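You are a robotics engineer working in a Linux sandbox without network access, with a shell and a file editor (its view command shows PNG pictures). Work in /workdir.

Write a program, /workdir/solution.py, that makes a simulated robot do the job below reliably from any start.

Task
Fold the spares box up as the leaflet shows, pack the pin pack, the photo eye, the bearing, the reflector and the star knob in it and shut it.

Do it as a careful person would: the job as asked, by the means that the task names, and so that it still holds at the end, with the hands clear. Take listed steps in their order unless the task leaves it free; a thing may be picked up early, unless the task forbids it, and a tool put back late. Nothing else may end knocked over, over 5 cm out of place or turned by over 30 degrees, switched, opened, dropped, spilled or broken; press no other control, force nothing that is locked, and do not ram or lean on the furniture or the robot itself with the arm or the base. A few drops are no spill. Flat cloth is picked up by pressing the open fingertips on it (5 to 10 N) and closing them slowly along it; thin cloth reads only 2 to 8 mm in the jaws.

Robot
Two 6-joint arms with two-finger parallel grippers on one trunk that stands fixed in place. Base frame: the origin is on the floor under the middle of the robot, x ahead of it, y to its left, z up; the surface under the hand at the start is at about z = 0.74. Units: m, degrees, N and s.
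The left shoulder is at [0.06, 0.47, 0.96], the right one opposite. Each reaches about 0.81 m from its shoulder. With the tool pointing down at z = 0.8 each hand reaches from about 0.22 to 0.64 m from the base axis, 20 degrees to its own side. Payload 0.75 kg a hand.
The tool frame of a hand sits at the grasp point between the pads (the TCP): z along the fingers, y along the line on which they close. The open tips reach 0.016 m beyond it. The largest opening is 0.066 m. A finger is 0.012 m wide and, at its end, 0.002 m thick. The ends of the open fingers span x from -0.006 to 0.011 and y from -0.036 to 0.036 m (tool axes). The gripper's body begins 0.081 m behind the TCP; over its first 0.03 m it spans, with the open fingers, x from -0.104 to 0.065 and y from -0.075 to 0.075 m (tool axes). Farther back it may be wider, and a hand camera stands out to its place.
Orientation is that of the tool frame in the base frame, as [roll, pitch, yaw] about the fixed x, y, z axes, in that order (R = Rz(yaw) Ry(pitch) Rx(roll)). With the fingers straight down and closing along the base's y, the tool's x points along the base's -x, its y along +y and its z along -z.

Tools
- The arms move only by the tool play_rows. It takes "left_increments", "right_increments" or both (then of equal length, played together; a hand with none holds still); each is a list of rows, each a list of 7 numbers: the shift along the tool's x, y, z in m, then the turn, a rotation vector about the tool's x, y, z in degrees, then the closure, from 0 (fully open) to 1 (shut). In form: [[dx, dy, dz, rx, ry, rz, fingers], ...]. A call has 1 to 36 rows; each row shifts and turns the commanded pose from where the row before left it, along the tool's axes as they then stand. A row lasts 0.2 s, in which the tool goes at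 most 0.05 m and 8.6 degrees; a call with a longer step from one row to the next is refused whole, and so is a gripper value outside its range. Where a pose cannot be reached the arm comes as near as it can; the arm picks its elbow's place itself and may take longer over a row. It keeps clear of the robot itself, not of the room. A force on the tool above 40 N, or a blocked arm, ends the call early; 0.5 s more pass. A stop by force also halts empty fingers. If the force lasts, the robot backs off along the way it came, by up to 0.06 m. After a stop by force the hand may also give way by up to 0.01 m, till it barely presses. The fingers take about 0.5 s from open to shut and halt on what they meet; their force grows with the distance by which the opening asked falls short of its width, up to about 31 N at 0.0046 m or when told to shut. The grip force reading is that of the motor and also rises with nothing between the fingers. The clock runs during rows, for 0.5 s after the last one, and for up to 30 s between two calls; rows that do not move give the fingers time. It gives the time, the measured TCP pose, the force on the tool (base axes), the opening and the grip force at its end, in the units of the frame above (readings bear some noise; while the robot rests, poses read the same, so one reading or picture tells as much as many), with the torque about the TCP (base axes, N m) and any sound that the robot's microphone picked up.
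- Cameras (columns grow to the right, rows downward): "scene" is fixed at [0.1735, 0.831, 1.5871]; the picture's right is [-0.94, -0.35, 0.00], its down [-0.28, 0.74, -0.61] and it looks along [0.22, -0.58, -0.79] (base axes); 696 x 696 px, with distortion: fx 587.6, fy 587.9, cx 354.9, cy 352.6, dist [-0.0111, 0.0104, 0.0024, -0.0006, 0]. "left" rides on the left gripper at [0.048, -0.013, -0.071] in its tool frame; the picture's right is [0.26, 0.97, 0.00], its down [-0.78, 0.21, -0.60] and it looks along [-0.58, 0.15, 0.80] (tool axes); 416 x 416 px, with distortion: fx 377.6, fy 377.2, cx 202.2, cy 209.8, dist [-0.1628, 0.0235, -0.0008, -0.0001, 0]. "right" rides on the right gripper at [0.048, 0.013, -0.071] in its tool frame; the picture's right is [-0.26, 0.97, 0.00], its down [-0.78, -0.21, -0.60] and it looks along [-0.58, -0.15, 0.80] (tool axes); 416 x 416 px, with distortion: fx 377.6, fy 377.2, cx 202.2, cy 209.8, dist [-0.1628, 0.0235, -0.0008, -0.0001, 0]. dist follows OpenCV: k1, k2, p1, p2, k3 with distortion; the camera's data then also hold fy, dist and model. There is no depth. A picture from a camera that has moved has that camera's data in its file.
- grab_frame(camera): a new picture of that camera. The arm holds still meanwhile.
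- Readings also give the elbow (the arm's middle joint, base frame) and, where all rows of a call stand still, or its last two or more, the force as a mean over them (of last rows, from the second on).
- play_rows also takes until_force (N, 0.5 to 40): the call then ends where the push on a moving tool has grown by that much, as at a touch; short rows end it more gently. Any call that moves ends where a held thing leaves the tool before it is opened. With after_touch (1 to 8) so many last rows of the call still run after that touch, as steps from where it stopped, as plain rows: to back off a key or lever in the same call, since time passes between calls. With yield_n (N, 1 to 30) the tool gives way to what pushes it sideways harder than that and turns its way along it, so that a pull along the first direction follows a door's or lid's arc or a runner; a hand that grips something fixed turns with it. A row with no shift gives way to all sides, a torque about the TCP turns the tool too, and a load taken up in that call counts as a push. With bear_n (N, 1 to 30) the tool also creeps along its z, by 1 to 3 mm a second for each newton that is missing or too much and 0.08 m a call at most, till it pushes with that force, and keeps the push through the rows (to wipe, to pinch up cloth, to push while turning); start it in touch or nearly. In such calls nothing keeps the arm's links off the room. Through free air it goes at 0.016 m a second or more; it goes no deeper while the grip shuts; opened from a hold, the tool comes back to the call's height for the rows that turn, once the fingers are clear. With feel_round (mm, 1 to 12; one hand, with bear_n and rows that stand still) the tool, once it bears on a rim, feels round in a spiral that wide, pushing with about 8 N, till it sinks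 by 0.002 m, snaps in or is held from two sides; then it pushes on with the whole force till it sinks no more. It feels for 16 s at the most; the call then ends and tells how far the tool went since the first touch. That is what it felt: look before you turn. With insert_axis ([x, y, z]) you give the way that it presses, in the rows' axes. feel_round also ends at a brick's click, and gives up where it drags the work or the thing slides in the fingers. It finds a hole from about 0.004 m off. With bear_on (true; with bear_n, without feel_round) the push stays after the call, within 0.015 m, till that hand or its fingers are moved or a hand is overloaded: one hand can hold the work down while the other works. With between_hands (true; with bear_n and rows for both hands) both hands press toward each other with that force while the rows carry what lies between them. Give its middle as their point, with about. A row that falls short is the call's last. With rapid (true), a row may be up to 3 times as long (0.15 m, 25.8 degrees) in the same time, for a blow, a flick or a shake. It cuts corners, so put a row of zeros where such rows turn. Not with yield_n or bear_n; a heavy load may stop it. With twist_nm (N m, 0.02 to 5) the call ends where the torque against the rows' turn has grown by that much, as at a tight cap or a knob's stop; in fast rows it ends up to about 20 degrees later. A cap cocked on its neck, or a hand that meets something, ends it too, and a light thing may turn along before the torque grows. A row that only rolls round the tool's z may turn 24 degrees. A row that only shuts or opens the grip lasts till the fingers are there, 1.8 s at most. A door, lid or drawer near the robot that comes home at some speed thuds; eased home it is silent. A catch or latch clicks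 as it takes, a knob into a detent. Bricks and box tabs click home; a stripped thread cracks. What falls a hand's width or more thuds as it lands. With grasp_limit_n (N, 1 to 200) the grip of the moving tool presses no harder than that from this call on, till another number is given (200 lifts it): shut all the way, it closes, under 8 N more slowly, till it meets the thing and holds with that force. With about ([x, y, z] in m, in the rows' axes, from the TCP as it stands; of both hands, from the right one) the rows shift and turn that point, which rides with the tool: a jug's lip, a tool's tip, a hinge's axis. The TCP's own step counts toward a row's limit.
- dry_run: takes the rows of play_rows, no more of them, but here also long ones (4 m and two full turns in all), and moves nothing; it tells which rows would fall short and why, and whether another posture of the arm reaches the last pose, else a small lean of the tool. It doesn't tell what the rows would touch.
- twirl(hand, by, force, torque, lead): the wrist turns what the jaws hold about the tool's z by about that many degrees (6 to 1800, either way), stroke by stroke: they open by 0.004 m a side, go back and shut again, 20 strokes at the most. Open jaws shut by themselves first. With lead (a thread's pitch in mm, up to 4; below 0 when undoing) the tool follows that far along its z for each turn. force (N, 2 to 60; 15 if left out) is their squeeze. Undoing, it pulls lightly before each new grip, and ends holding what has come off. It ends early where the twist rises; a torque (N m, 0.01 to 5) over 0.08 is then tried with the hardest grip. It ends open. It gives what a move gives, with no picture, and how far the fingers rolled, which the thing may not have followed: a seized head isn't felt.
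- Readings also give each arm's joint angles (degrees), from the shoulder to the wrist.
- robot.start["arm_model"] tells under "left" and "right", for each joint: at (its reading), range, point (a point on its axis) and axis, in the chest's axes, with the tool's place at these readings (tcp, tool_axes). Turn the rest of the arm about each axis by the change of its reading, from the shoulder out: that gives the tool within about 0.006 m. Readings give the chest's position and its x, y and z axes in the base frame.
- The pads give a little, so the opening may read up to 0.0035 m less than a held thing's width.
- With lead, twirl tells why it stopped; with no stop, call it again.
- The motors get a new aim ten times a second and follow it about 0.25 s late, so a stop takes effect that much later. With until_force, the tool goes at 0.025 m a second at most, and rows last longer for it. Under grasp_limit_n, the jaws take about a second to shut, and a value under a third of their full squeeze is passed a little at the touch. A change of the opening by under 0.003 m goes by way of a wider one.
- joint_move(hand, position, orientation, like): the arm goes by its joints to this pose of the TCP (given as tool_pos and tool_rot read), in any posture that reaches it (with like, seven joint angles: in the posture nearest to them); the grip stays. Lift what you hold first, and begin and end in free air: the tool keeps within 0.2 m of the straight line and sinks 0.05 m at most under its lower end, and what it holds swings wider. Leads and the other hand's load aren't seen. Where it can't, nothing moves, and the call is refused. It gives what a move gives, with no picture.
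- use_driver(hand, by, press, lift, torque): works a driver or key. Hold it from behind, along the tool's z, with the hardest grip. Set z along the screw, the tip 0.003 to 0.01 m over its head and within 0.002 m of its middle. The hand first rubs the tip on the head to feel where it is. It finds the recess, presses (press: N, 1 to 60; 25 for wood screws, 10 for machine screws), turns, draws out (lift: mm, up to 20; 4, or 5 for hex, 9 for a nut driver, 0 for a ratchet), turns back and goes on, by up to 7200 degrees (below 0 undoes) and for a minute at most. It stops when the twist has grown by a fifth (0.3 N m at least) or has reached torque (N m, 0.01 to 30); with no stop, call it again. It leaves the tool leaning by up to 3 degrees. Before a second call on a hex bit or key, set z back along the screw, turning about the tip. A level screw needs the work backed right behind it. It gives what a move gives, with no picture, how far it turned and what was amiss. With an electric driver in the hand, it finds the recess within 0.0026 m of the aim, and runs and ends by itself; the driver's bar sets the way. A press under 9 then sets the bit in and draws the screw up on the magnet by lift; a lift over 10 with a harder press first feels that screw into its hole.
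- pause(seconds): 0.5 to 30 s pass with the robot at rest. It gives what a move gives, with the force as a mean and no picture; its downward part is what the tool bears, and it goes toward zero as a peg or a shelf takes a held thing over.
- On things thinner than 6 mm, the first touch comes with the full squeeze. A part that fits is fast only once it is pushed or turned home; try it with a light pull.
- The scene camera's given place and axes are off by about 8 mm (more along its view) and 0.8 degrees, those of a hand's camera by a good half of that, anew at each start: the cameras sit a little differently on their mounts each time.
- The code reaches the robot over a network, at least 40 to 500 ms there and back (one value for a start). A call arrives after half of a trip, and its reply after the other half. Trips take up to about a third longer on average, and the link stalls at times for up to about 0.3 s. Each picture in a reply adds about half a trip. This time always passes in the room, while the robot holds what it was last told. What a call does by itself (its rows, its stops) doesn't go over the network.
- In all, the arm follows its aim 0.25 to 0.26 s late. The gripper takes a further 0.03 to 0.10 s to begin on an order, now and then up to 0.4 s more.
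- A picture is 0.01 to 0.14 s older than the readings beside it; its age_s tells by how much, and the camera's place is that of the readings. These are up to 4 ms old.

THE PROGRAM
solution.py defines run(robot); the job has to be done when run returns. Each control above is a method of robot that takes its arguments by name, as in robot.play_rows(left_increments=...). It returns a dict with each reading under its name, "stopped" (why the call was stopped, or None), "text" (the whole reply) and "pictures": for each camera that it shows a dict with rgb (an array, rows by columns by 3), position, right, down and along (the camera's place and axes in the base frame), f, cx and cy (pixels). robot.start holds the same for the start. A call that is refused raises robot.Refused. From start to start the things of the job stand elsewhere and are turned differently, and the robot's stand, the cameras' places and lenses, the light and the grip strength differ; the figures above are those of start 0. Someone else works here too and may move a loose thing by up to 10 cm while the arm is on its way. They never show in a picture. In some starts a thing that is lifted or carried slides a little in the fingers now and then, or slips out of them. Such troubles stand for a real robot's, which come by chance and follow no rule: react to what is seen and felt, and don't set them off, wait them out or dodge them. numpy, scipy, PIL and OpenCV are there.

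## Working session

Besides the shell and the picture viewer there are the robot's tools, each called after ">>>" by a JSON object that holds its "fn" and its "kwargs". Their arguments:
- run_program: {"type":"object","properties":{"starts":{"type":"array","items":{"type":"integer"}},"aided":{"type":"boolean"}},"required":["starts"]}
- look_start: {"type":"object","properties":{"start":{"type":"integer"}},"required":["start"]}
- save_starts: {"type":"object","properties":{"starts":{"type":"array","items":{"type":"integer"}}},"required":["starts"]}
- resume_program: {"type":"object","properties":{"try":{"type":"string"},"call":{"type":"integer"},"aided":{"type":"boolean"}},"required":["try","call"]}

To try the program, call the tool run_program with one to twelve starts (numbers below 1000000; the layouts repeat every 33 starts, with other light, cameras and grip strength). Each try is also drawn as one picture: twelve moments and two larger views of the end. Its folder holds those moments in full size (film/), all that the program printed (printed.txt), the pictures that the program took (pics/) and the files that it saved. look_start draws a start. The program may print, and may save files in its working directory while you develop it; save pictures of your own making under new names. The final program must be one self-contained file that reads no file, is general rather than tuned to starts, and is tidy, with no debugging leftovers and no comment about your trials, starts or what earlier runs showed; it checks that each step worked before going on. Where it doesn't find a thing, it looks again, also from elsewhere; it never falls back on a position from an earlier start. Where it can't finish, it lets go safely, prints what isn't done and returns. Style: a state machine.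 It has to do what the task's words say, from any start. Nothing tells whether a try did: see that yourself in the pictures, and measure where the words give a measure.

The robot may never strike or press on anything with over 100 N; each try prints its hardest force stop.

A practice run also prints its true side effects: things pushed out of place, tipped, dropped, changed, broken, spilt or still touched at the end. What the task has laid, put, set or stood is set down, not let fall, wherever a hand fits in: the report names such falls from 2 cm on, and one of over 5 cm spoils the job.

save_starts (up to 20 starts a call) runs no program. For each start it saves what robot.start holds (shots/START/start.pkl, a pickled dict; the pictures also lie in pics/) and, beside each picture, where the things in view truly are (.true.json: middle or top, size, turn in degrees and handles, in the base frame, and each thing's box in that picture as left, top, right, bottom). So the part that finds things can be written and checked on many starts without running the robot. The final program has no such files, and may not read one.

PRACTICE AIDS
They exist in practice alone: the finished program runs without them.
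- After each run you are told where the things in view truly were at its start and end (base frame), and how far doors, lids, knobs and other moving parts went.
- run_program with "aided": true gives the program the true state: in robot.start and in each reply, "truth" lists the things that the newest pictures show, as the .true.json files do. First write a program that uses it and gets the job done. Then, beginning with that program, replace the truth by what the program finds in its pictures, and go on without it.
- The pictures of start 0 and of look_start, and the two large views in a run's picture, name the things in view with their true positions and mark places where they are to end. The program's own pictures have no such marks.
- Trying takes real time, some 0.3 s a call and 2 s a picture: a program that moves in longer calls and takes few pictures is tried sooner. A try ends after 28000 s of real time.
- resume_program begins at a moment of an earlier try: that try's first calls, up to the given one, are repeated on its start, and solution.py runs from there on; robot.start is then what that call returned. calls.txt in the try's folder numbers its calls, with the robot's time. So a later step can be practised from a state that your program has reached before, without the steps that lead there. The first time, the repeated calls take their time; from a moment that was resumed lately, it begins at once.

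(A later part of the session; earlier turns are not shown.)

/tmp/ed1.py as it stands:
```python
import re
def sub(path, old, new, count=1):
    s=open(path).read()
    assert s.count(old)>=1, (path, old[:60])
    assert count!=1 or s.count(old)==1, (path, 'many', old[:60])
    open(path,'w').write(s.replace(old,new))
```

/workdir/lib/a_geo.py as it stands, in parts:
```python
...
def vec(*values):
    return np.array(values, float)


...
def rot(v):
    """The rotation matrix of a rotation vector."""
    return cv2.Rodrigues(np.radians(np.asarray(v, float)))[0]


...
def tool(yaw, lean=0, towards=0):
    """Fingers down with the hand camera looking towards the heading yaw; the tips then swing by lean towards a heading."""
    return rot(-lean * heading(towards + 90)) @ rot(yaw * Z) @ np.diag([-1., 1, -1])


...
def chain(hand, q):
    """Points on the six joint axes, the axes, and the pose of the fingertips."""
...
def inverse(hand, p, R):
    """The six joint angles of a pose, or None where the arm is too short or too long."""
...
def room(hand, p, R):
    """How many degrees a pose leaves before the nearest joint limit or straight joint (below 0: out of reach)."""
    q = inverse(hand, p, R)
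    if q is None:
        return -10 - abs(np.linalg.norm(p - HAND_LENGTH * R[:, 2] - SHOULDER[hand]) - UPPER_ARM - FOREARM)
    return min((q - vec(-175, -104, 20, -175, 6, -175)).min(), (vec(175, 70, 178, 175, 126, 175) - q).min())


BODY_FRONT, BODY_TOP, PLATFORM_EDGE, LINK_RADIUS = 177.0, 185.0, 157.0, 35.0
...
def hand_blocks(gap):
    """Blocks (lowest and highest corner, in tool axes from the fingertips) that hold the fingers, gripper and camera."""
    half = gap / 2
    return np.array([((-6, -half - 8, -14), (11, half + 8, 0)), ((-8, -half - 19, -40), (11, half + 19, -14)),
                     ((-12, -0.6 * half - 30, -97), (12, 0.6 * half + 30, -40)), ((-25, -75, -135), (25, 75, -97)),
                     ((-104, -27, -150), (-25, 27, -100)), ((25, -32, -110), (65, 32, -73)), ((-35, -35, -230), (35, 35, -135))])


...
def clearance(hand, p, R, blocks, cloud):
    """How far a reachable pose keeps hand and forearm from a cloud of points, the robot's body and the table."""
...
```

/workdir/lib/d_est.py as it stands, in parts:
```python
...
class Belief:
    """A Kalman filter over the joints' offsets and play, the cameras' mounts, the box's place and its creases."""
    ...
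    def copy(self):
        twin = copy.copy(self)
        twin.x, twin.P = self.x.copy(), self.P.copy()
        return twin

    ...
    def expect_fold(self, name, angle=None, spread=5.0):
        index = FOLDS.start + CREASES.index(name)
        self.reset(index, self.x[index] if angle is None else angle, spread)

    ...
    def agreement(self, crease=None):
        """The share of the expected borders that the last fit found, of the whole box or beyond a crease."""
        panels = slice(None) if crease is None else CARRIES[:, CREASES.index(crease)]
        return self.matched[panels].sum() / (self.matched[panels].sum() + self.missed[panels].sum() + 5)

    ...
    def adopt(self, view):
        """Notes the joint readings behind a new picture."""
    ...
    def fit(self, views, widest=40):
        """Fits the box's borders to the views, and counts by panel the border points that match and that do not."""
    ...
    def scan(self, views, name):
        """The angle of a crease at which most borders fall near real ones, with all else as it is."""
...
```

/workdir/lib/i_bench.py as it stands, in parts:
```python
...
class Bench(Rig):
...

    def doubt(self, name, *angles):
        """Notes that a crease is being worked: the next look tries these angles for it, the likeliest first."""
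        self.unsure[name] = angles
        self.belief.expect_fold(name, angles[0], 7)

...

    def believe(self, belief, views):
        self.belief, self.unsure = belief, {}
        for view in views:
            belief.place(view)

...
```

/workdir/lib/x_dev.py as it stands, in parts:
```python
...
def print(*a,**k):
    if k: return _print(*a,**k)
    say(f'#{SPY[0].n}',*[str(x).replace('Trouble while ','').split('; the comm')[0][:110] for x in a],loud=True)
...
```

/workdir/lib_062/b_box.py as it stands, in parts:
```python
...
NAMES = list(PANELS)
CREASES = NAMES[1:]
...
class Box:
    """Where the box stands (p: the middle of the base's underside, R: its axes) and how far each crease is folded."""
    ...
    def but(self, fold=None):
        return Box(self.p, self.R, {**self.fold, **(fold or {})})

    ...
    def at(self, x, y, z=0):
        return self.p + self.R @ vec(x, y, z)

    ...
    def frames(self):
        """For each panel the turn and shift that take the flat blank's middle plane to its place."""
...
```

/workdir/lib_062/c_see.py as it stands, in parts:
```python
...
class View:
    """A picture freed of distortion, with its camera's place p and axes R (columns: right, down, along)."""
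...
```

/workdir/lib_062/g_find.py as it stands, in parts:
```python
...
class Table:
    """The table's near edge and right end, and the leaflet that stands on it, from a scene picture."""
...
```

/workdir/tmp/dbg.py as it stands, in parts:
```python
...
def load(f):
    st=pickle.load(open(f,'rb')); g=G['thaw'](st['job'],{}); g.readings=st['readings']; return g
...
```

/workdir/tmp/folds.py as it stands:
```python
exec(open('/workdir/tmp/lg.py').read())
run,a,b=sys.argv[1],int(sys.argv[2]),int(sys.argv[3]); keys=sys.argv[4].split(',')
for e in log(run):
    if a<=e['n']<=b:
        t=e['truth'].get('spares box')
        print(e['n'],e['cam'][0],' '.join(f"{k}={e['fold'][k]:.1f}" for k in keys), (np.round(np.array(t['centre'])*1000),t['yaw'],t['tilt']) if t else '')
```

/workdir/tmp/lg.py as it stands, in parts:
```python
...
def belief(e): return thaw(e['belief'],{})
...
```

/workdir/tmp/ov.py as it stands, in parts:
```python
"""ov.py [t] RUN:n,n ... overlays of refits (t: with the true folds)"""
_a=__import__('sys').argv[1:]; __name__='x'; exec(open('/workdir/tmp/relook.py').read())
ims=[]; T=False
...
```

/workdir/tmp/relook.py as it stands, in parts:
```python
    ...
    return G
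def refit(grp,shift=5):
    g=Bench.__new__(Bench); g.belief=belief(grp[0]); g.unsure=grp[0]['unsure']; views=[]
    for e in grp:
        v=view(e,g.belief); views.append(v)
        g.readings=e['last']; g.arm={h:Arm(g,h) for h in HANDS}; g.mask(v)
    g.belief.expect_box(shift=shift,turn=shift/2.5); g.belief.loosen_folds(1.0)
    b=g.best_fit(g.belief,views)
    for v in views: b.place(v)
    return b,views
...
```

```bash
cd /workdir; cat > tmp/t_ear.py <<'EOF'
exec(open('/workdir/tmp/lg.py').read())
def cloud(hand,p,R,gap=0):
    joints=chain(hand,inverse(hand,p,R))[0]
    h=[np.stack(np.meshgrid(*[np.linspace(a,b,int((b-a)/8)+2) for a,b in block.T]),-1).reshape(-1,3) for block in hand_blocks(gap)]
    fore=np.linspace(joints[2],joints[3],10)[:,None]+LINK_RADIUS*np.r_[np.eye(3),-np.eye(3)]
    return np.r_[p+np.concatenate(h)@R.T,fore.reshape(-1,3)]
def ease(hand,poses,cl,gap):
    r=min(room(hand,*p) for p in poses)
    if r<0: return round(r),None
    return round(r),round(min(clearance(hand,*p,hand_blocks(gap),cl) for p in poses))
for bx,by in ((360,15),(388,15),(430,-10)):
  box=Box(vec(bx,by,0),np.eye(3),{'side-':88,'side+':88})
  print('box',bx,by)
  for y,lean in ((5,44),(60,40),(70,35),(100,25)):
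    hp,hR=box.at(0,y,3),box.R@tool(0,lean,-90); cl=cloud('left',hp,hR)
    out=[]
    for sign,mark in ((-1,'-'),(1,'+')):
      name='front ear'+mark
      for flip in (1,-1):
        best=None
        for pitch in (-20,-10,0,10,20):
            tz=-sign*X; tx=-sign*flip*Y; ax=np.c_[tx,np.cross(tz,tx),tz]
            def way(f,side=83,up=0):
                R,t=box.but({'side'+mark:side,name:f}).frames()[name]
                return t+R@vec(sign*(106.5+up),-112,0),R@ax@rot(pitch*Y)
            poses=[way(f) for f in np.linspace(-25,168,30)]+[way(-25,88,45),way(-5,88,45),way(92,83,45)]
            q=np.array([inverse('right',*p) for p in poses[:30] if inverse('right',*p) is not None])
            e=ease('right',poses,cl,0)
            if len(q)>1 and np.abs(np.diff(q,axis=0)).max()>60: e=(-99,None)
            if e[1] is not None and (best is None or min(e)-abs(pitch)/10>min(best[0])-abs(best[1])/10): best=(e,pitch)
        out.append((mark,flip,best))
    print('  hold',y,lean,round(room('left',hp,hR)),out)
EOF
python tmp/t_ear.py
```

```text
box 360 15
  hold 5 44 23 [('-', 1, None), ('-', -1, None), ('+', 1, ((8, 27), 10)), ('+', -1, None)]
  hold 60 40 24 [('-', 1, None), ('-', -1, None), ('+', 1, ((8, 66), 10)), ('+', -1, None)]
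  hold 70 35 21 [('-', 1, None), ('-', -1, None), ('+', 1, ((8, 65), 10)), ('+', -1, None)]
  hold 100 25 21 [('-', 1, None), ('-', -1, None), ('+', 1, ((8, 72), 10)), ('+', -1, None)]
box 388 15
  hold 5 44 25 [('-', 1, None), ('-', -1, None), ('+', 1, None), ('+', -1, None)]
  hold 60 40 26 [('-', 1, None), ('-', -1, None), ('+', 1, None), ('+', -1, None)]
  hold 70 35 24 [('-', 1, None), ('-', -1, None), ('+', 1, None), ('+', -1, None)]
  hold 100 25 25 [('-', 1, None), ('-', -1, None), ('+', 1, None), ('+', -1, None)]
box 430 -10
  hold 5 44 19 [('-', 1, ((1, -3), 20)), ('-', -1, None), ('+', 1, None), ('+', -1, None)]
  hold 60 40 24 [('-', 1, ((1, -3), 20)), ('-', -1, None), ('+', 1, None), ('+', -1, None)]
  hold 70 35 25 [('-', 1, ((1, -3), 20)), ('-', -1, None), ('+', 1, None), ('+', -1, None)]
  hold 100 25 27 [('-', 1, ((1, -3), 20)), ('-', -1, None), ('+', 1, None), ('+', -1, None)]
```

```bash
cd /workdir; cat > tmp/t_ear2.py <<'EOF'
exec(open('/workdir/tmp/lg.py').read())
for bx,by in ((364,14),(388,15),(420,-5)):
  box=Box(vec(bx,by,0),np.eye(3),{'side-':88,'side+':88})
  print('box',bx,by)
  for sign,mark in ((-1,'-'),(1,'+')):
      name='front ear'+mark
      for flip in (1,-1):
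        for pitch in (0,):
            tz=-sign*X; tx=-sign*flip*Y; ax=np.c_[tx,np.cross(tz,tx),tz]
            def way(f,side=83,up=0):
                R,t=box.but({'side'+mark:side,name:f}).frames()[name]
                return t+R@vec(sign*(106.5+up),-112,0),R@ax@rot(pitch*Y)
            print(mark,flip,' '.join(f"{f}:{np.round(inverse('right',*way(f))[[2,5]]) if inverse('right',*way(f)) is not None else None}" for f in (-25,0,40,90,130,168)))
EOF
python tmp/t_ear2.py; grep -h "sweep\|look" runs/063_start{3,10,16,8,11}/log.txt | grep -B1 "sweep right front" | head -40 | cut -c1-150; python tmp/folds.py 063_start3 110 126 "side-,side+,front ear-,front ear+"
```

```text
box 364 14
- 1 -25:[ 105. -173.] 0:[104. 160.] 40:[ 99. 117.] 90:[91. 66.] 130:[86. 28.] 168:[85. -7.]
- -1 -25:[105.   7.] 0:[104. -20.] 40:[ 99. -63.] 90:[  91. -114.] 130:[  86. -152.] 168:[ 85. 173.]
+ 1 -25:[ 49. -75.] 0:[ 56. -50.] 40:[61. -8.] 90:[56. 45.] 130:[43. 87.] 168:[ 17. 125.]
+ -1 -25:[ 49. 105.] 0:[ 56. 130.] 40:[ 61. 172.] 90:[  56. -135.] 130:[ 43. -93.] 168:[ 17. -55.]
box 388 15
- 1 -25:[ 102. -176.] 0:[101. 157.] 40:[ 96. 114.] 90:[87. 63.] 130:[82. 25.] 168:[ 81. -10.]
- -1 -25:[102.   4.] 0:[101. -23.] 40:[ 96. -66.] 90:[  87. -117.] 130:[  82. -155.] 168:[ 81. 170.]
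+ 1 -25:[ 35. -76.] 0:[ 45. -51.] 40:[52. -9.] 90:[46. 44.] 130:[27. 86.] 168:None
+ -1 -25:[ 35. 104.] 0:[ 45. 129.] 40:[ 52. 171.] 90:[  46. -136.] 130:[ 27. -94.] 168:None
box 420 -5
- 1 -25:[102. 179.] 0:[101. 151.] 40:[ 95. 109.] 90:[87. 59.] 130:[82. 21.] 168:[ 82. -14.]
- -1 -25:[102.  -1.] 0:[101. -29.] 40:[ 95. -71.] 90:[  87. -121.] 130:[  82. -159.] 168:[ 82. 166.]
+ 1 -25:None 0:[ 36. -54.] 40:[ 45. -12.] 90:[40. 41.] 130:None 168:None
+ -1 -25:None 0:[ 36. 126.] 40:[ 45. 168.] 90:[  40. -139.] 130:None 168:None
  #181 look l+s 540/41 err[-0.1 -2.1] -0.6  
 #183 sweep right front ear- 142
--
  #205 look l+s 441/49 err[ 1.  -1.6] 0.3  
 #207 sweep right front ear- 142
--
  #229 look l+s 474/42 err[ 1.2 -2.5] 0.3  
 #231 sweep right front ear- 142
--
  #253 look l+s 460/49 err[ 0.9 -2. ] -0.2  
 #255 sweep right front ear- 142
--
  #277 look l+s 447/48 err[ 1.2 -2.6] -0.5  
 #279 sweep right front ear- 142
--
  #301 look l+s 463/51 err[ 1.2 -1.8] -0.6  
 #303 sweep right front ear- 142
--
  #325 look l+s 461/58 err[ 0.8 -1.9] -0.2  
 #327 sweep right front ear- 142
--
  #349 look l+s 465/47 err[ 0.9 -2.7] 0.2  
 #351 sweep right front ear- 142
--
  #171 look l+s 614/81 err[4.  0.3] -0.5  
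 #173 sweep right front ear- 126
--
  #195 look l+s 637/68 err[ 4.9 -1. ] -0.3  
 #197 sweep right front ear- 126
--
  #204 look r+s 640/52 err[7.  3.6] -0.1  ->front ear-=2
 #204 sweep right front ear- 126
--
  #226 look l+s 643/62 err[ 6.6 -0. ] -0.3  
 #228 sweep right front ear- 126
--
  #250 look l+s 629/69 err[ 6.2 -0.6] -0.0  
 #252 sweep right front ear- 126
--
  #274 look l+s 641/63 err[ 6.5 -0.4] -0.3  
110 l side-=90.8 side+=75.6 front ear-=-30.6 front ear+=-1.0 (array([396., 280., 741.]), -20.0, 0)
111 s side-=90.8 side+=75.6 front ear-=-30.6 front ear+=-1.0 (array([396., 280., 741.]), -20.0, 0)
113 l side-=90.8 side+=75.6 front ear-=-30.6 front ear+=-1.0 (array([396., 280., 741.]), -20.0, 0)
121 l side-=90.7 side+=91.5 front ear-=-30.5 front ear+=-29.3 (array([390., 283., 741.]), -21.0, 0)
122 s side-=90.7 side+=91.5 front ear-=-30.5 front ear+=-29.3 (array([390., 283., 741.]), -21.0, 0)
125 r side-=90.7 side+=91.5 front ear-=-30.5 front ear+=-29.3 (array([390., 283., 741.]), -21.0, 0)
```

```bash
cd /workdir; cat > tmp/t_ear.py <<'EOF'
exec(open('/workdir/tmp/lg.py').read())
def cloud(hand,p,R,gap=0):
    joints=chain(hand,inverse(hand,p,R))[0]
    h=[np.stack(np.meshgrid(*[np.linspace(a,b,int((b-a)/12)+2) for a,b in block.T]),-1).reshape(-1,3) for block in hand_blocks(gap)]
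    fore=np.linspace(joints[2],joints[3],10)[:,None]+LINK_RADIUS*np.r_[np.eye(3),-np.eye(3)]
    return np.r_[p+np.concatenate(h)@R.T,fore.reshape(-1,3)]
def ease(hand,poses,cl,gap):
    r=min(room(hand,*p) for p in poses)
    if r<0: return round(r),None
    return round(r),round(min(clearance(hand,*p,hand_blocks(gap),cl) for p in poses))
for bx,by,yaw in ((388,15,0),(388,-5,0),(400,-5,4),(428,-9,0),(428,-30,0)):
  box=Box(vec(bx,by,0),rot(yaw*Z),{'side-':88,'side+':88})
  print('box',bx,by)
  for y,lean in ((5,44),(70,35)):
    hp,hR=box.at(0,y,3),box.R@tool(0,lean,-90); cl=cloud('left',hp,hR)
    out=[]
    for sign,mark in ((-1,'-'),(1,'+')):
      name='front ear'+mark
      for flip in (1,):
        best=None
        for p0,p1 in product((-20,-10,0,10),(-10,0,10,20,30)):
            tz=-sign*X; tx=-sign*flip*Y; ax=np.c_[tx,np.cross(tz,tx),tz]
            def way(f,side=85,up=0):
                R,t=box.but({'side'+mark:side,name:f}).frames()[name]
                return t+R@vec(sign*(106.5+up),-112,0),R@ax@rot(np.interp(f,[70,165],[p0,p1])*Y)
            poses=[way(f) for f in np.linspace(-8,165,16)]+[way(-8,90,45),way(95,85,45)]
            e=ease('right',poses,cl,0)
            sc=(min(12,*e) if e[1] is not None else -99+e[0])-abs(p0)/10-abs(p1-p0)/10
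            if best is None or sc>best[0]: best=(round(sc),e,p0,p1)
        out.append((mark,best))
    print('  hold',y,lean,round(room('left',hp,hR)),out)
EOF
python tmp/t_ear.py
```

```text
box 388 15
  hold 5 44 25 [('-', (6, (10, 7), -10, -10)), ('+', (1, (2, 20), 0, 10))]
  hold 70 35 24 [('-', (12, (13, 12), 0, 0)), ('+', (1, (2, 59), 0, 10))]
box 388 -5
  hold 5 44 23 [('-', (6, (9, 10), -20, -10)), ('+', (7, (8, 20), 0, 10))]
  hold 70 35 24 [('-', (12, (14, 12), 0, 0)), ('+', (7, (8, 59), 0, 10))]
box 400 -5
  hold 5 44 22 [('-', (7, (14, 10), -20, -10)), ('+', (-101, (-1, None), 0, 10))]
  hold 70 35 21 [('-', (12, (21, 12), 0, 0)), ('+', (-101, (-1, None), 0, 10))]
box 428 -9
  hold 5 44 19 [('-', (7, (13, 10), -20, -10)), ('+', (-116, (-16, None), 0, 10))]
  hold 70 35 25 [('-', (12, (19, 12), 0, 0)), ('+', (-116, (-16, None), 0, 10))]
box 428 -30
  hold 5 44 17 [('-', (7, (13, 10), -20, -10)), ('+', (0, (1, 20), 0, 10))]
  hold 70 35 24 [('-', (12, (21, 12), 0, 0)), ('+', (0, (1, 59), 0, 10))]
```

```bash
cd /workdir; cat lib/g_find.py | sed -n 1,100p; cat > tmp/t_tab.py <<'EOF'
exec(open('/workdir/tmp/lg.py').read())
for n in range(33):
    st=pickle.load(open(f'/workdir/shots/{n}/start.pkl','rb'))
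    b=Belief(st); v=b.adopt(View('scene',st['pictures']['scene'])); T=Table(v)
    x=max(T.near+134,388)
    print(n,round(T.near),round(T.right),round(x),'front',round(T.front[:,0].min()) if len(T.front) else None, end=' | ')
EOF
python tmp/t_tab.py
```

```text
# ---------------------------------------------------------------- finding things on the table

class Raster:
    """A level grid of points: rows run along x and columns along y."""

    def __init__(self, low, high, step, z=0.0):
        self.low, self.step, self.z = np.array(low[:2], float), step, z
        x, y = np.meshgrid(*[np.arange(low[k], high[k] + step / 2, step) for k in (0, 1)], indexing='ij')
        self.points = np.stack([x, y, np.full_like(x, z)], -1)

    def of(self, view, image):
        """An image as it falls on the grid; 0 outside the picture."""
        uv = view.project(self.points)
        values = sample(image, uv)
        values[~view.inside(uv, 1)] = 0
        return values

    def shadow(self, view, solids):
        """The cells that convex solids cover as the camera sees them."""
        mask = np.zeros(self.points.shape[:2], np.uint8)
        for solid in solids:
            cells = (view.at_height(view.project(solid), self.z)[:, :2] - self.low) / self.step
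            cv2.fillConvexPoly(mask, cv2.convexHull(np.round(cells[:, ::-1] * 8).astype(np.int32)), 1, cv2.LINE_8, 3)
        return mask.astype(np.float32)


def around(p, radius, step, z=0.0):
    radius = step * np.ceil(radius / step)
    return Raster(p - radius, p + radius, step, z)


def peak_of(scores, raster):
    """The highest score, and its place to a fraction of a cell."""
    i, j = np.unravel_index(scores.argmax(), scores.shape)
    p = raster.points[i, j].copy()
    if 0 < i < scores.shape[0] - 1 and 0 < j < scores.shape[1] - 1:
        for axis, (a, b, c) in enumerate((scores[i - 1:i + 2, j], scores[i, j - 1:j + 2])):
            p[axis] += raster.step * (a - c) / min(2 * (a - 2 * b + c), -1e-9)
    return float(scores[i, j]), p * (1, 1, 0)


def search_box(view, box, yaws):
    """Where the box, folded as it is, covers most card and least else in a picture: the best boxes first."""
    area = Raster((-150, -600), (1000, 1000), 5)
    tan, seen = area.of(view, view.tan), area.of(view, 1 - view.hidden)
    middle = (np.abs(area.points[..., 0] - 430) < 200) & (np.abs(area.points[..., 1] - 200) < 450) & (seen > 0.5)
    if middle.sum() < 100:
        return []
    limit = np.percentile(tan[middle], [8, 95]).mean()
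    card = (np.clip((tan - limit) / 0.03, -1, 1) * seen - 0.05 * (1 - seen)).astype(np.float32)
    found = []
    for yaw in yaws:
        frames = Box(box.p, rot(yaw * Z), box.fold).frames()
        sheets = [np.c_[outline, np.zeros(len(outline))] @ frames[name][0].T + frames[name][1] for name, outline in SHEETS]
        shape = around(box.p, 340, 5).shadow(view, sheets)
        found.append((*peak_of(cv2.filter2D(card, -1, shape, borderType=cv2.BORDER_CONSTANT), area), yaw))
    peaks = [f for k, f in enumerate(found) if f[0] >= max(found[k - 1][0], found[(k + 1) % len(found)][0])]
    return [Box(p, rot(yaw * Z), box.fold) for _, p, yaw in sorted(peaks, key=lambda f: -f[0])]


class Table:
    """The table's near edge and right end, and the leaflet that stands on it, from a scene picture."""

    def __init__(self, view):
        area = Raster((130, -520), (900, 800), 2)
        colour = np.log(cv2.GaussianBlur(area.of(view, view.soft), (0, 0), 1.2) + 20)
        seen = cv2.erode(area.of(view, 1 + 0 * view.hidden), disc(6)) > 0.5
        x, y = area.points[:, 0, 0], area.points[0, :, 1]
        span = (y > -200) & (y < 550)
        self.near = self.edge(colour[:, span], seen[:, span], x, 320, 295)
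        span = (x > self.near + 20) & (x < 650)
        self.right = self.edge(colour[span].swapaxes(0, 1), seen[span].T, y, -170, -210)
        light = colour.min(2)
        middle = np.ix_((x > 330) & (x < 520), (y > -200) & (y < 550))
        smooth = cv2.connectedComponents((cv2.morphologyEx(light, cv2.MORPH_GRADIENT, disc(2)) < 0.06).astype(np.uint8))[1]
        bare = np.isin(smooth, 1 + np.flatnonzero(np.bincount(smooth[middle].ravel())[1:] > 1000))
        white = (light > np.median(light[middle]) + 0.2) & ~bare & (x[:, None] > 470) & (y > self.right)
        _, labels, stats, _ = cv2.connectedComponentsWithStats(cv2.morphologyEx(white.astype(np.uint8), cv2.MORPH_OPEN, disc(3)))
        sheet = np.isin(labels, 1 + np.flatnonzero(stats[1:, cv2.CC_STAT_AREA] > 1200))
        sheet = cv2.morphologyEx(sheet.astype(np.uint8), cv2.MORPH_CLOSE, disc(30)) > 0
        self.front = np.array([(x[sheet[:, j].argmax()], y[j], 0) for j in range(0, len(y), 8) if sheet[:, j].any()]).reshape(-1, 3)
        self.leaflet = np.concatenate([self.front + vec(0.3 * z, 0, z) for z in range(0, 330, 25)]
                                      + [self.front + vec(back, 0, 20) for back in range(25, 200, 25)])

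    @staticmethod
    def edge(colour, seen, along, start, otherwise):
        """Going down the first axis from a start, the first line that runs right across."""
        change = np.ma.masked_array(colour[4:] - colour[:-4], np.repeat(~seen[2:-2, :, None], 3, 2))
        strength = np.linalg.norm(np.ma.median(change, axis=1).filled(0), axis=1) * (seen[2:-2].mean(1) > 0.2)
        lines = [at for k, at in enumerate(along[2:-2]) if at < start and strength[k] > 0.06
                 and strength[k] >= strength[max(0, k - 3):k + 4].max()]
        if lines:
            return max(lines)
        return min(otherwise, along[seen.mean(1) > 0.3].min() + 20)

    def margin(self, points):
        """How far points lie inside the table's edges."""
        return np.minimum(points[..., 0] - self.near, points[..., 1] - self.right)
0 212 -178 388 front 628 | 1 202 -202 388 front 612 | 2 262 -412 396 front 660 | 3 250 -396 388 front 642 | 4 226 -444 388 front 538 | 5 204 -338 388 front 472 | 6 210 -368 388 front 584 | 7 294 -320 428 front 806 | 8 166 -320 388 front 528 | 9 250 -382 388 front 608 | 10 200 -362 388 front 682 | 11 208 -468 388 front 642 | 12 222 -314 388 front 602 | 13 224 -482 388 front 660 | 14 212 -216 388 front 472 | 15 242 -270 388 front 684 | 16 206 -448 388 front 606 | 17 262 -304 396 front 666 | 18 214 -376 388 front 616 | 19 264 -380 398 front 680 | 20 214 -390 388 front 644 | 21 256 -412 390 front 668 | 22 212 -458 388 front 698 | 23 272 -500 406 front 650 | 24 240 -400 388 front 654 | 25 202 -288 388 front 698 | 26 214 -416 388 front 588 | 27 194 -240 388 front 654 | 28 204 -516 388 front 618 | 29 276 -398 410 front 696 | 30 196 -324 388 front 640 | 31 266 -440 400 front 598 | 32 226 -284 388 front 634 | 
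```

```bash
cd /workdir; cp -r lib lib_063; cat > /tmp/e1.py <<'EOF'
exec(open('/tmp/ed1.py').read())
B='lib/i_bench.py'; K='lib/k_folder.py'; L='lib/l_job.py'; H='lib/j_handle.py'
s=open(B).read()
a=s.index("    def doubt(self, name, *angles):"); b=s.index("    def believe(self")
s=s[:a]+'''    def doubt(self, names, *outcomes):
        """Notes that one crease or a tuple of them is being worked: the next look tries these outcomes, the likeliest first."""
        self.unsure[names] = [dict(zip(np.atleast_1d(names).tolist(), np.atleast_1d(angles))) for angles in outcomes]
        for name, angle in self.unsure[names][0].items():
            self.belief.expect_fold(name, angle, 7)

    def best_fit(self, prior, views, widest=40):
        """Fits the box; tries the other outcomes for the creases being worked, and other angles for any panel that is amiss."""
        def retry(folds):
            trial = prior.copy()
            for crease, angle in {**{crease: best.box.fold[crease] for crease in unsure}, **folds}.items():
                trial.expect_fold(crease, angle, 7)
            return trial.fit(views, widest)
        best, unsure = prior.copy().fit(views, widest), {name for outcomes in self.unsure.values() for name in outcomes[0]}
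        for outcomes in self.unsure.values():
            for outcome in outcomes[1:]:
                if (trial := retry(outcome)).merit > best.merit + 3:
                    best = trial
        for name in CREASES:
            panel, worked = NAMES.index(name), name in unsure
            if best.agreement() > 0.45 and (best.agreement(name) < 0.6 if worked else best.missed[panel] > max(8, best.matched[panel])):
                trial = retry({name: best.scan(views, name)})
                if trial.merit > best.merit + 8 and (worked or trial.matched[panel] > max(8, 1.5 * trial.missed[panel])):
                    best = trial
                    unsure.add(name)
        return best

'''+s[b:]
open(B,'w').write(s)
EOF
python /tmp/e1.py
python - <<'EOF'
exec(open('/tmp/ed1.py').read())
sub('/workdir/tmp/relook.py',"g.unsure=grp[0]['unsure']; views=[]","g.unsure=conv(grp[0]['unsure']); views=[]")
sub('/workdir/tmp/relook.py',"def refit(","""def conv(u):
    if OLD or not u or isinstance(next(iter(u.values()))[0],dict): return u
    r={k:[{k:a} for a in v] for k,v in u.items() if k not in('front','top') and not(k=='inner' and 'front' in u)}
    if 'front' in u: r['f']=[dict(zip(('front','top','inner'),o)) for o in ((89,80,99),(50,50,47),(51,31,69),(45,5,20),(25,3,15),(3,0,12))]
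    return r
OLD=os.environ.get('OLD')
if OLD: exec(compile(''.join(open(f).read() for f in sorted(glob.glob('/workdir/lib_063/[a-w]_*.py'))),'lib','exec'))
def refit(""")
EOF
export OMP_NUM_THREADS=1 OPENBLAS_NUM_THREADS=1; (time OLD=1 python tmp/relook.py 063_start4,063_start6,063_start2 > /tmp/old.txt) 2>&1 | grep real & (time python tmp/relook.py 063_start4,063_start6,063_start2 > /tmp/new.txt) 2>&1 | grep real; wait; wc -l /tmp/old.txt /tmp/new.txt; cut -c1-200 /tmp/new.txt
```

```text
real	3m41.610s
real	4m22.311s
  75 /tmp/old.txt
  65 /tmp/new.txt
 140 total
_start4 70 l+s 623/74 2.3s back ear-=-15(-34,was -14; 5/30)
_start4 148 r 232/60 1.1s front ear-=-42(-34,was -29; 26/13)
_start4 193 s 534/43 1.0s front ear-=34(4,was 69; 4/26)
_start4 217 s 538/29 1.0s front ear-=10(4,was 69; 17/0)
_start4 324 r+s 591/92 2.4s side-=86(81,was 89; 0/0)
_start4 536 l+s 331/99 0.9s front ear-=6(56,was 55; 12/0)
_start4 582 l 117/83 0.7s front ear-=8(56,was 55; 15/0)
_start4 597 l 118/82 0.8s front ear-=8(56,was 55; 15/1)
_start4 625 s+r 258/58 1.3s back=20(45,was 43; 0/0)
_start4 717 r+s 260/28 1.1s back=103(108,was 90; 34/2) lid=26(19,was 52; 27/8)
_start4 732 r+s 315/73 2.5s back=107(96,was 88; 57/1) lid=39(52,was 93; 37/12) flap=45(-1,was 86; 44/47) front ear-=54(44,was 54; 6/1) back ear-=-33(-27,was -34; 36/7)
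_start4 735 r+s 259/179 2.6s lid=40(45,was 40; 3/29) front ear+=56(43,was 56; 0/43) front ear-=55(44,was 54; 7/0)
_start4 747 s 277/3 0.8s lid=56(46,was 52; 30/1) front ear+=56(43,was 56; 0/0) front ear-=55(44,was 55; 7/1)
_start4 750 r+s 371/32 1.4s lid=55(46,was 52; 30/0) front ear-=55(44,was 55; 7/3)
_start6 125 l+s 611/87 2.3s back ear+=-14(-34,was -14; 0/0)
_start6 377 r+s 566/107 2.0s top=5(10,was 80; 2/0)
_start6 602 l 57/10 0.1s flap=36(41,was 35; 11/3)
_start6 607 l+s 509/49 0.9s flap=38(44,was 36; 87/3)
_start6 615 s+r 365/109 2.0s back=36(44,was 43; 16/2) lid=15(5,was 2; 3/8)
_start6 618 r 0.0/0.0 0.0s lid=11(5,was 11; 0.0/0.0) flap=40(48,was 40; 0.0/0.0)
_start6 625 r+s 299/103 1.1s lid=11(5,was 11; 26/6)
_start6 632 r 91/45 0.7s lid=10(5,was 11; 38/2)
_start6 634 r 66/38 0.1s flap=41(48,was 41; 0/0)
_start6 650 r 0.0/0.0 0.0s flap=43(48,was 43; 0.0/0.0)
_start6 707 r+s 168/88 3.0s back ear+=100(133,was 100; 0/0) back ear-=102(132,was 101; 7/2)
_start6 722 r+s 197/58 3.7s back=90(85,was 88; 13/2) lid=59(64,was 93; 40/6) flap=35(-1,was 86; 28/30) side+=81(90,was 81; 0/0) back ear+=133(101,was 133; 0/0) side-=112(88,was 75; 52/0) back ear-=132
_start6 725 r+s 226/317 0.3s side+=82(90,was 81; 27/2)
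_start2 96 l+s 163/406 1.4s side+=100(79,was 87; 2/0) front ear+=0(-6,was -14; 0/0)
_start2 100 s 143/347 0.9s side+=100(79,was 87; 2/0) front ear+=0(-6,was -14; 0/2)
_start2 132 l+s 592/39 2.3s front ear+=-14(-24,was -14; 0/0)
_start2 203 l+s 579/94 2.4s back ear-=-28(-23,was -14; 17/4)
_start2 228 r 257/70 0.5s back ear-=-28(-23,was -29; 0/0)
_start2 230 r 294/75 0.5s back ear-=-29(-23,was -29; 0/0)
_start2 232 r 398/115 0.9s back ear-=-28(-23,was -29; 0/0)
_start2 244 l 83/18 0.1s back ear-=-28(-23,was -29; 0/0)
_start2 268 l 169/57 0.1s back ear-=-28(-23,was -29; 0/0)
_start2 290 s 475/14 1.6s front ear-=9(4,was 69; 0/2)
_start2 338 s 474/18 1.9s front ear-=15(8,was 69; 0/5)
_start2 413 r+s 654/65 3.0s top=6(11,was 80; 2/0) inner=21(13,was 99; 59/5)
_start2 429 r+s 662/54 1.3s top=5(12,was 80; 2/0) inner=19(14,was 99; 59/6)
_start2 460 l 45/15 0.1s wing-=13(1,was 16; 26/6)
_start2 468 l+s 464/34 0.9s wing-=11(2,was 42; 78/2)
_start2 470 l 47/12 0.1s wing-=13(2,was 14; 29/3)
_start2 478 l+s 479/32 1.0s wing-=7(1,was 42; 81/0)
_start2 480 l 47/13 0.1s wing-=13(1,was 15; 30/3)
_start2 490 l 51/14 0.1s wing-=13(2,was 15; 33/3)
_start2 501 l 60/11 0.1s wing-=13(2,was 15; 33/3)
_start2 511 l 45/12 0.1s wing-=12(1,was 14; 26/3)
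_start2 521 l 53/12 0.1s wing-=13(2,was 15; 32/3)
_start2 531 l 54/15 0.1s wing-=14(1,was 15; 31/5)
_start2 539 l+s 456/33 0.9s wing-=11(1,was 42; 77/3)
_start2 541 l 53/12 0.1s wing-=13(1,was 15; 33/3)
_start2 549 l+s 462/39 0.9s wing-=11(2,was 42; 78/3)
_start2 551 l 45/12 0.1s wing-=13(2,was 15; 26/3)
_start2 561 l 49/12 0.1s wing-=15(4,was 16; 30/3)
_start2 643 l 93/6 0.1s front ear+=60(55,was 60; 0/0)
_start2 650 l+s 363/37 0.8s front ear+=60(55,was 60; 0/0)
_start2 675 l+s 391/119 3.0s side+=80(85,was 77; 47/2) back ear+=96(102,was 97; 10/37)
_start2 759 r+s 535/65 1.1s front ear+=60(55,was 59; 30/0)
_start2 766 r 244/31 0.1s front ear+=60(55,was 60; 0/0)
_start2 768 r 0.0/0.0 0.0s front ear+=60(55,was 60; 0.0/0.0)
_start2 775 r+s 558/72 1.1s front ear+=60(55,was 60; 16/1)
_start2 782 r 269/18 0.1s front ear+=60(55,was 60; 0/3)
_start2 784 r 263/116 0.6s front ear+=60(55,was 60; 14/33)
_start2 791 r+s 598/82 0.3s front ear+=60(55,was 60; 0/0)
```

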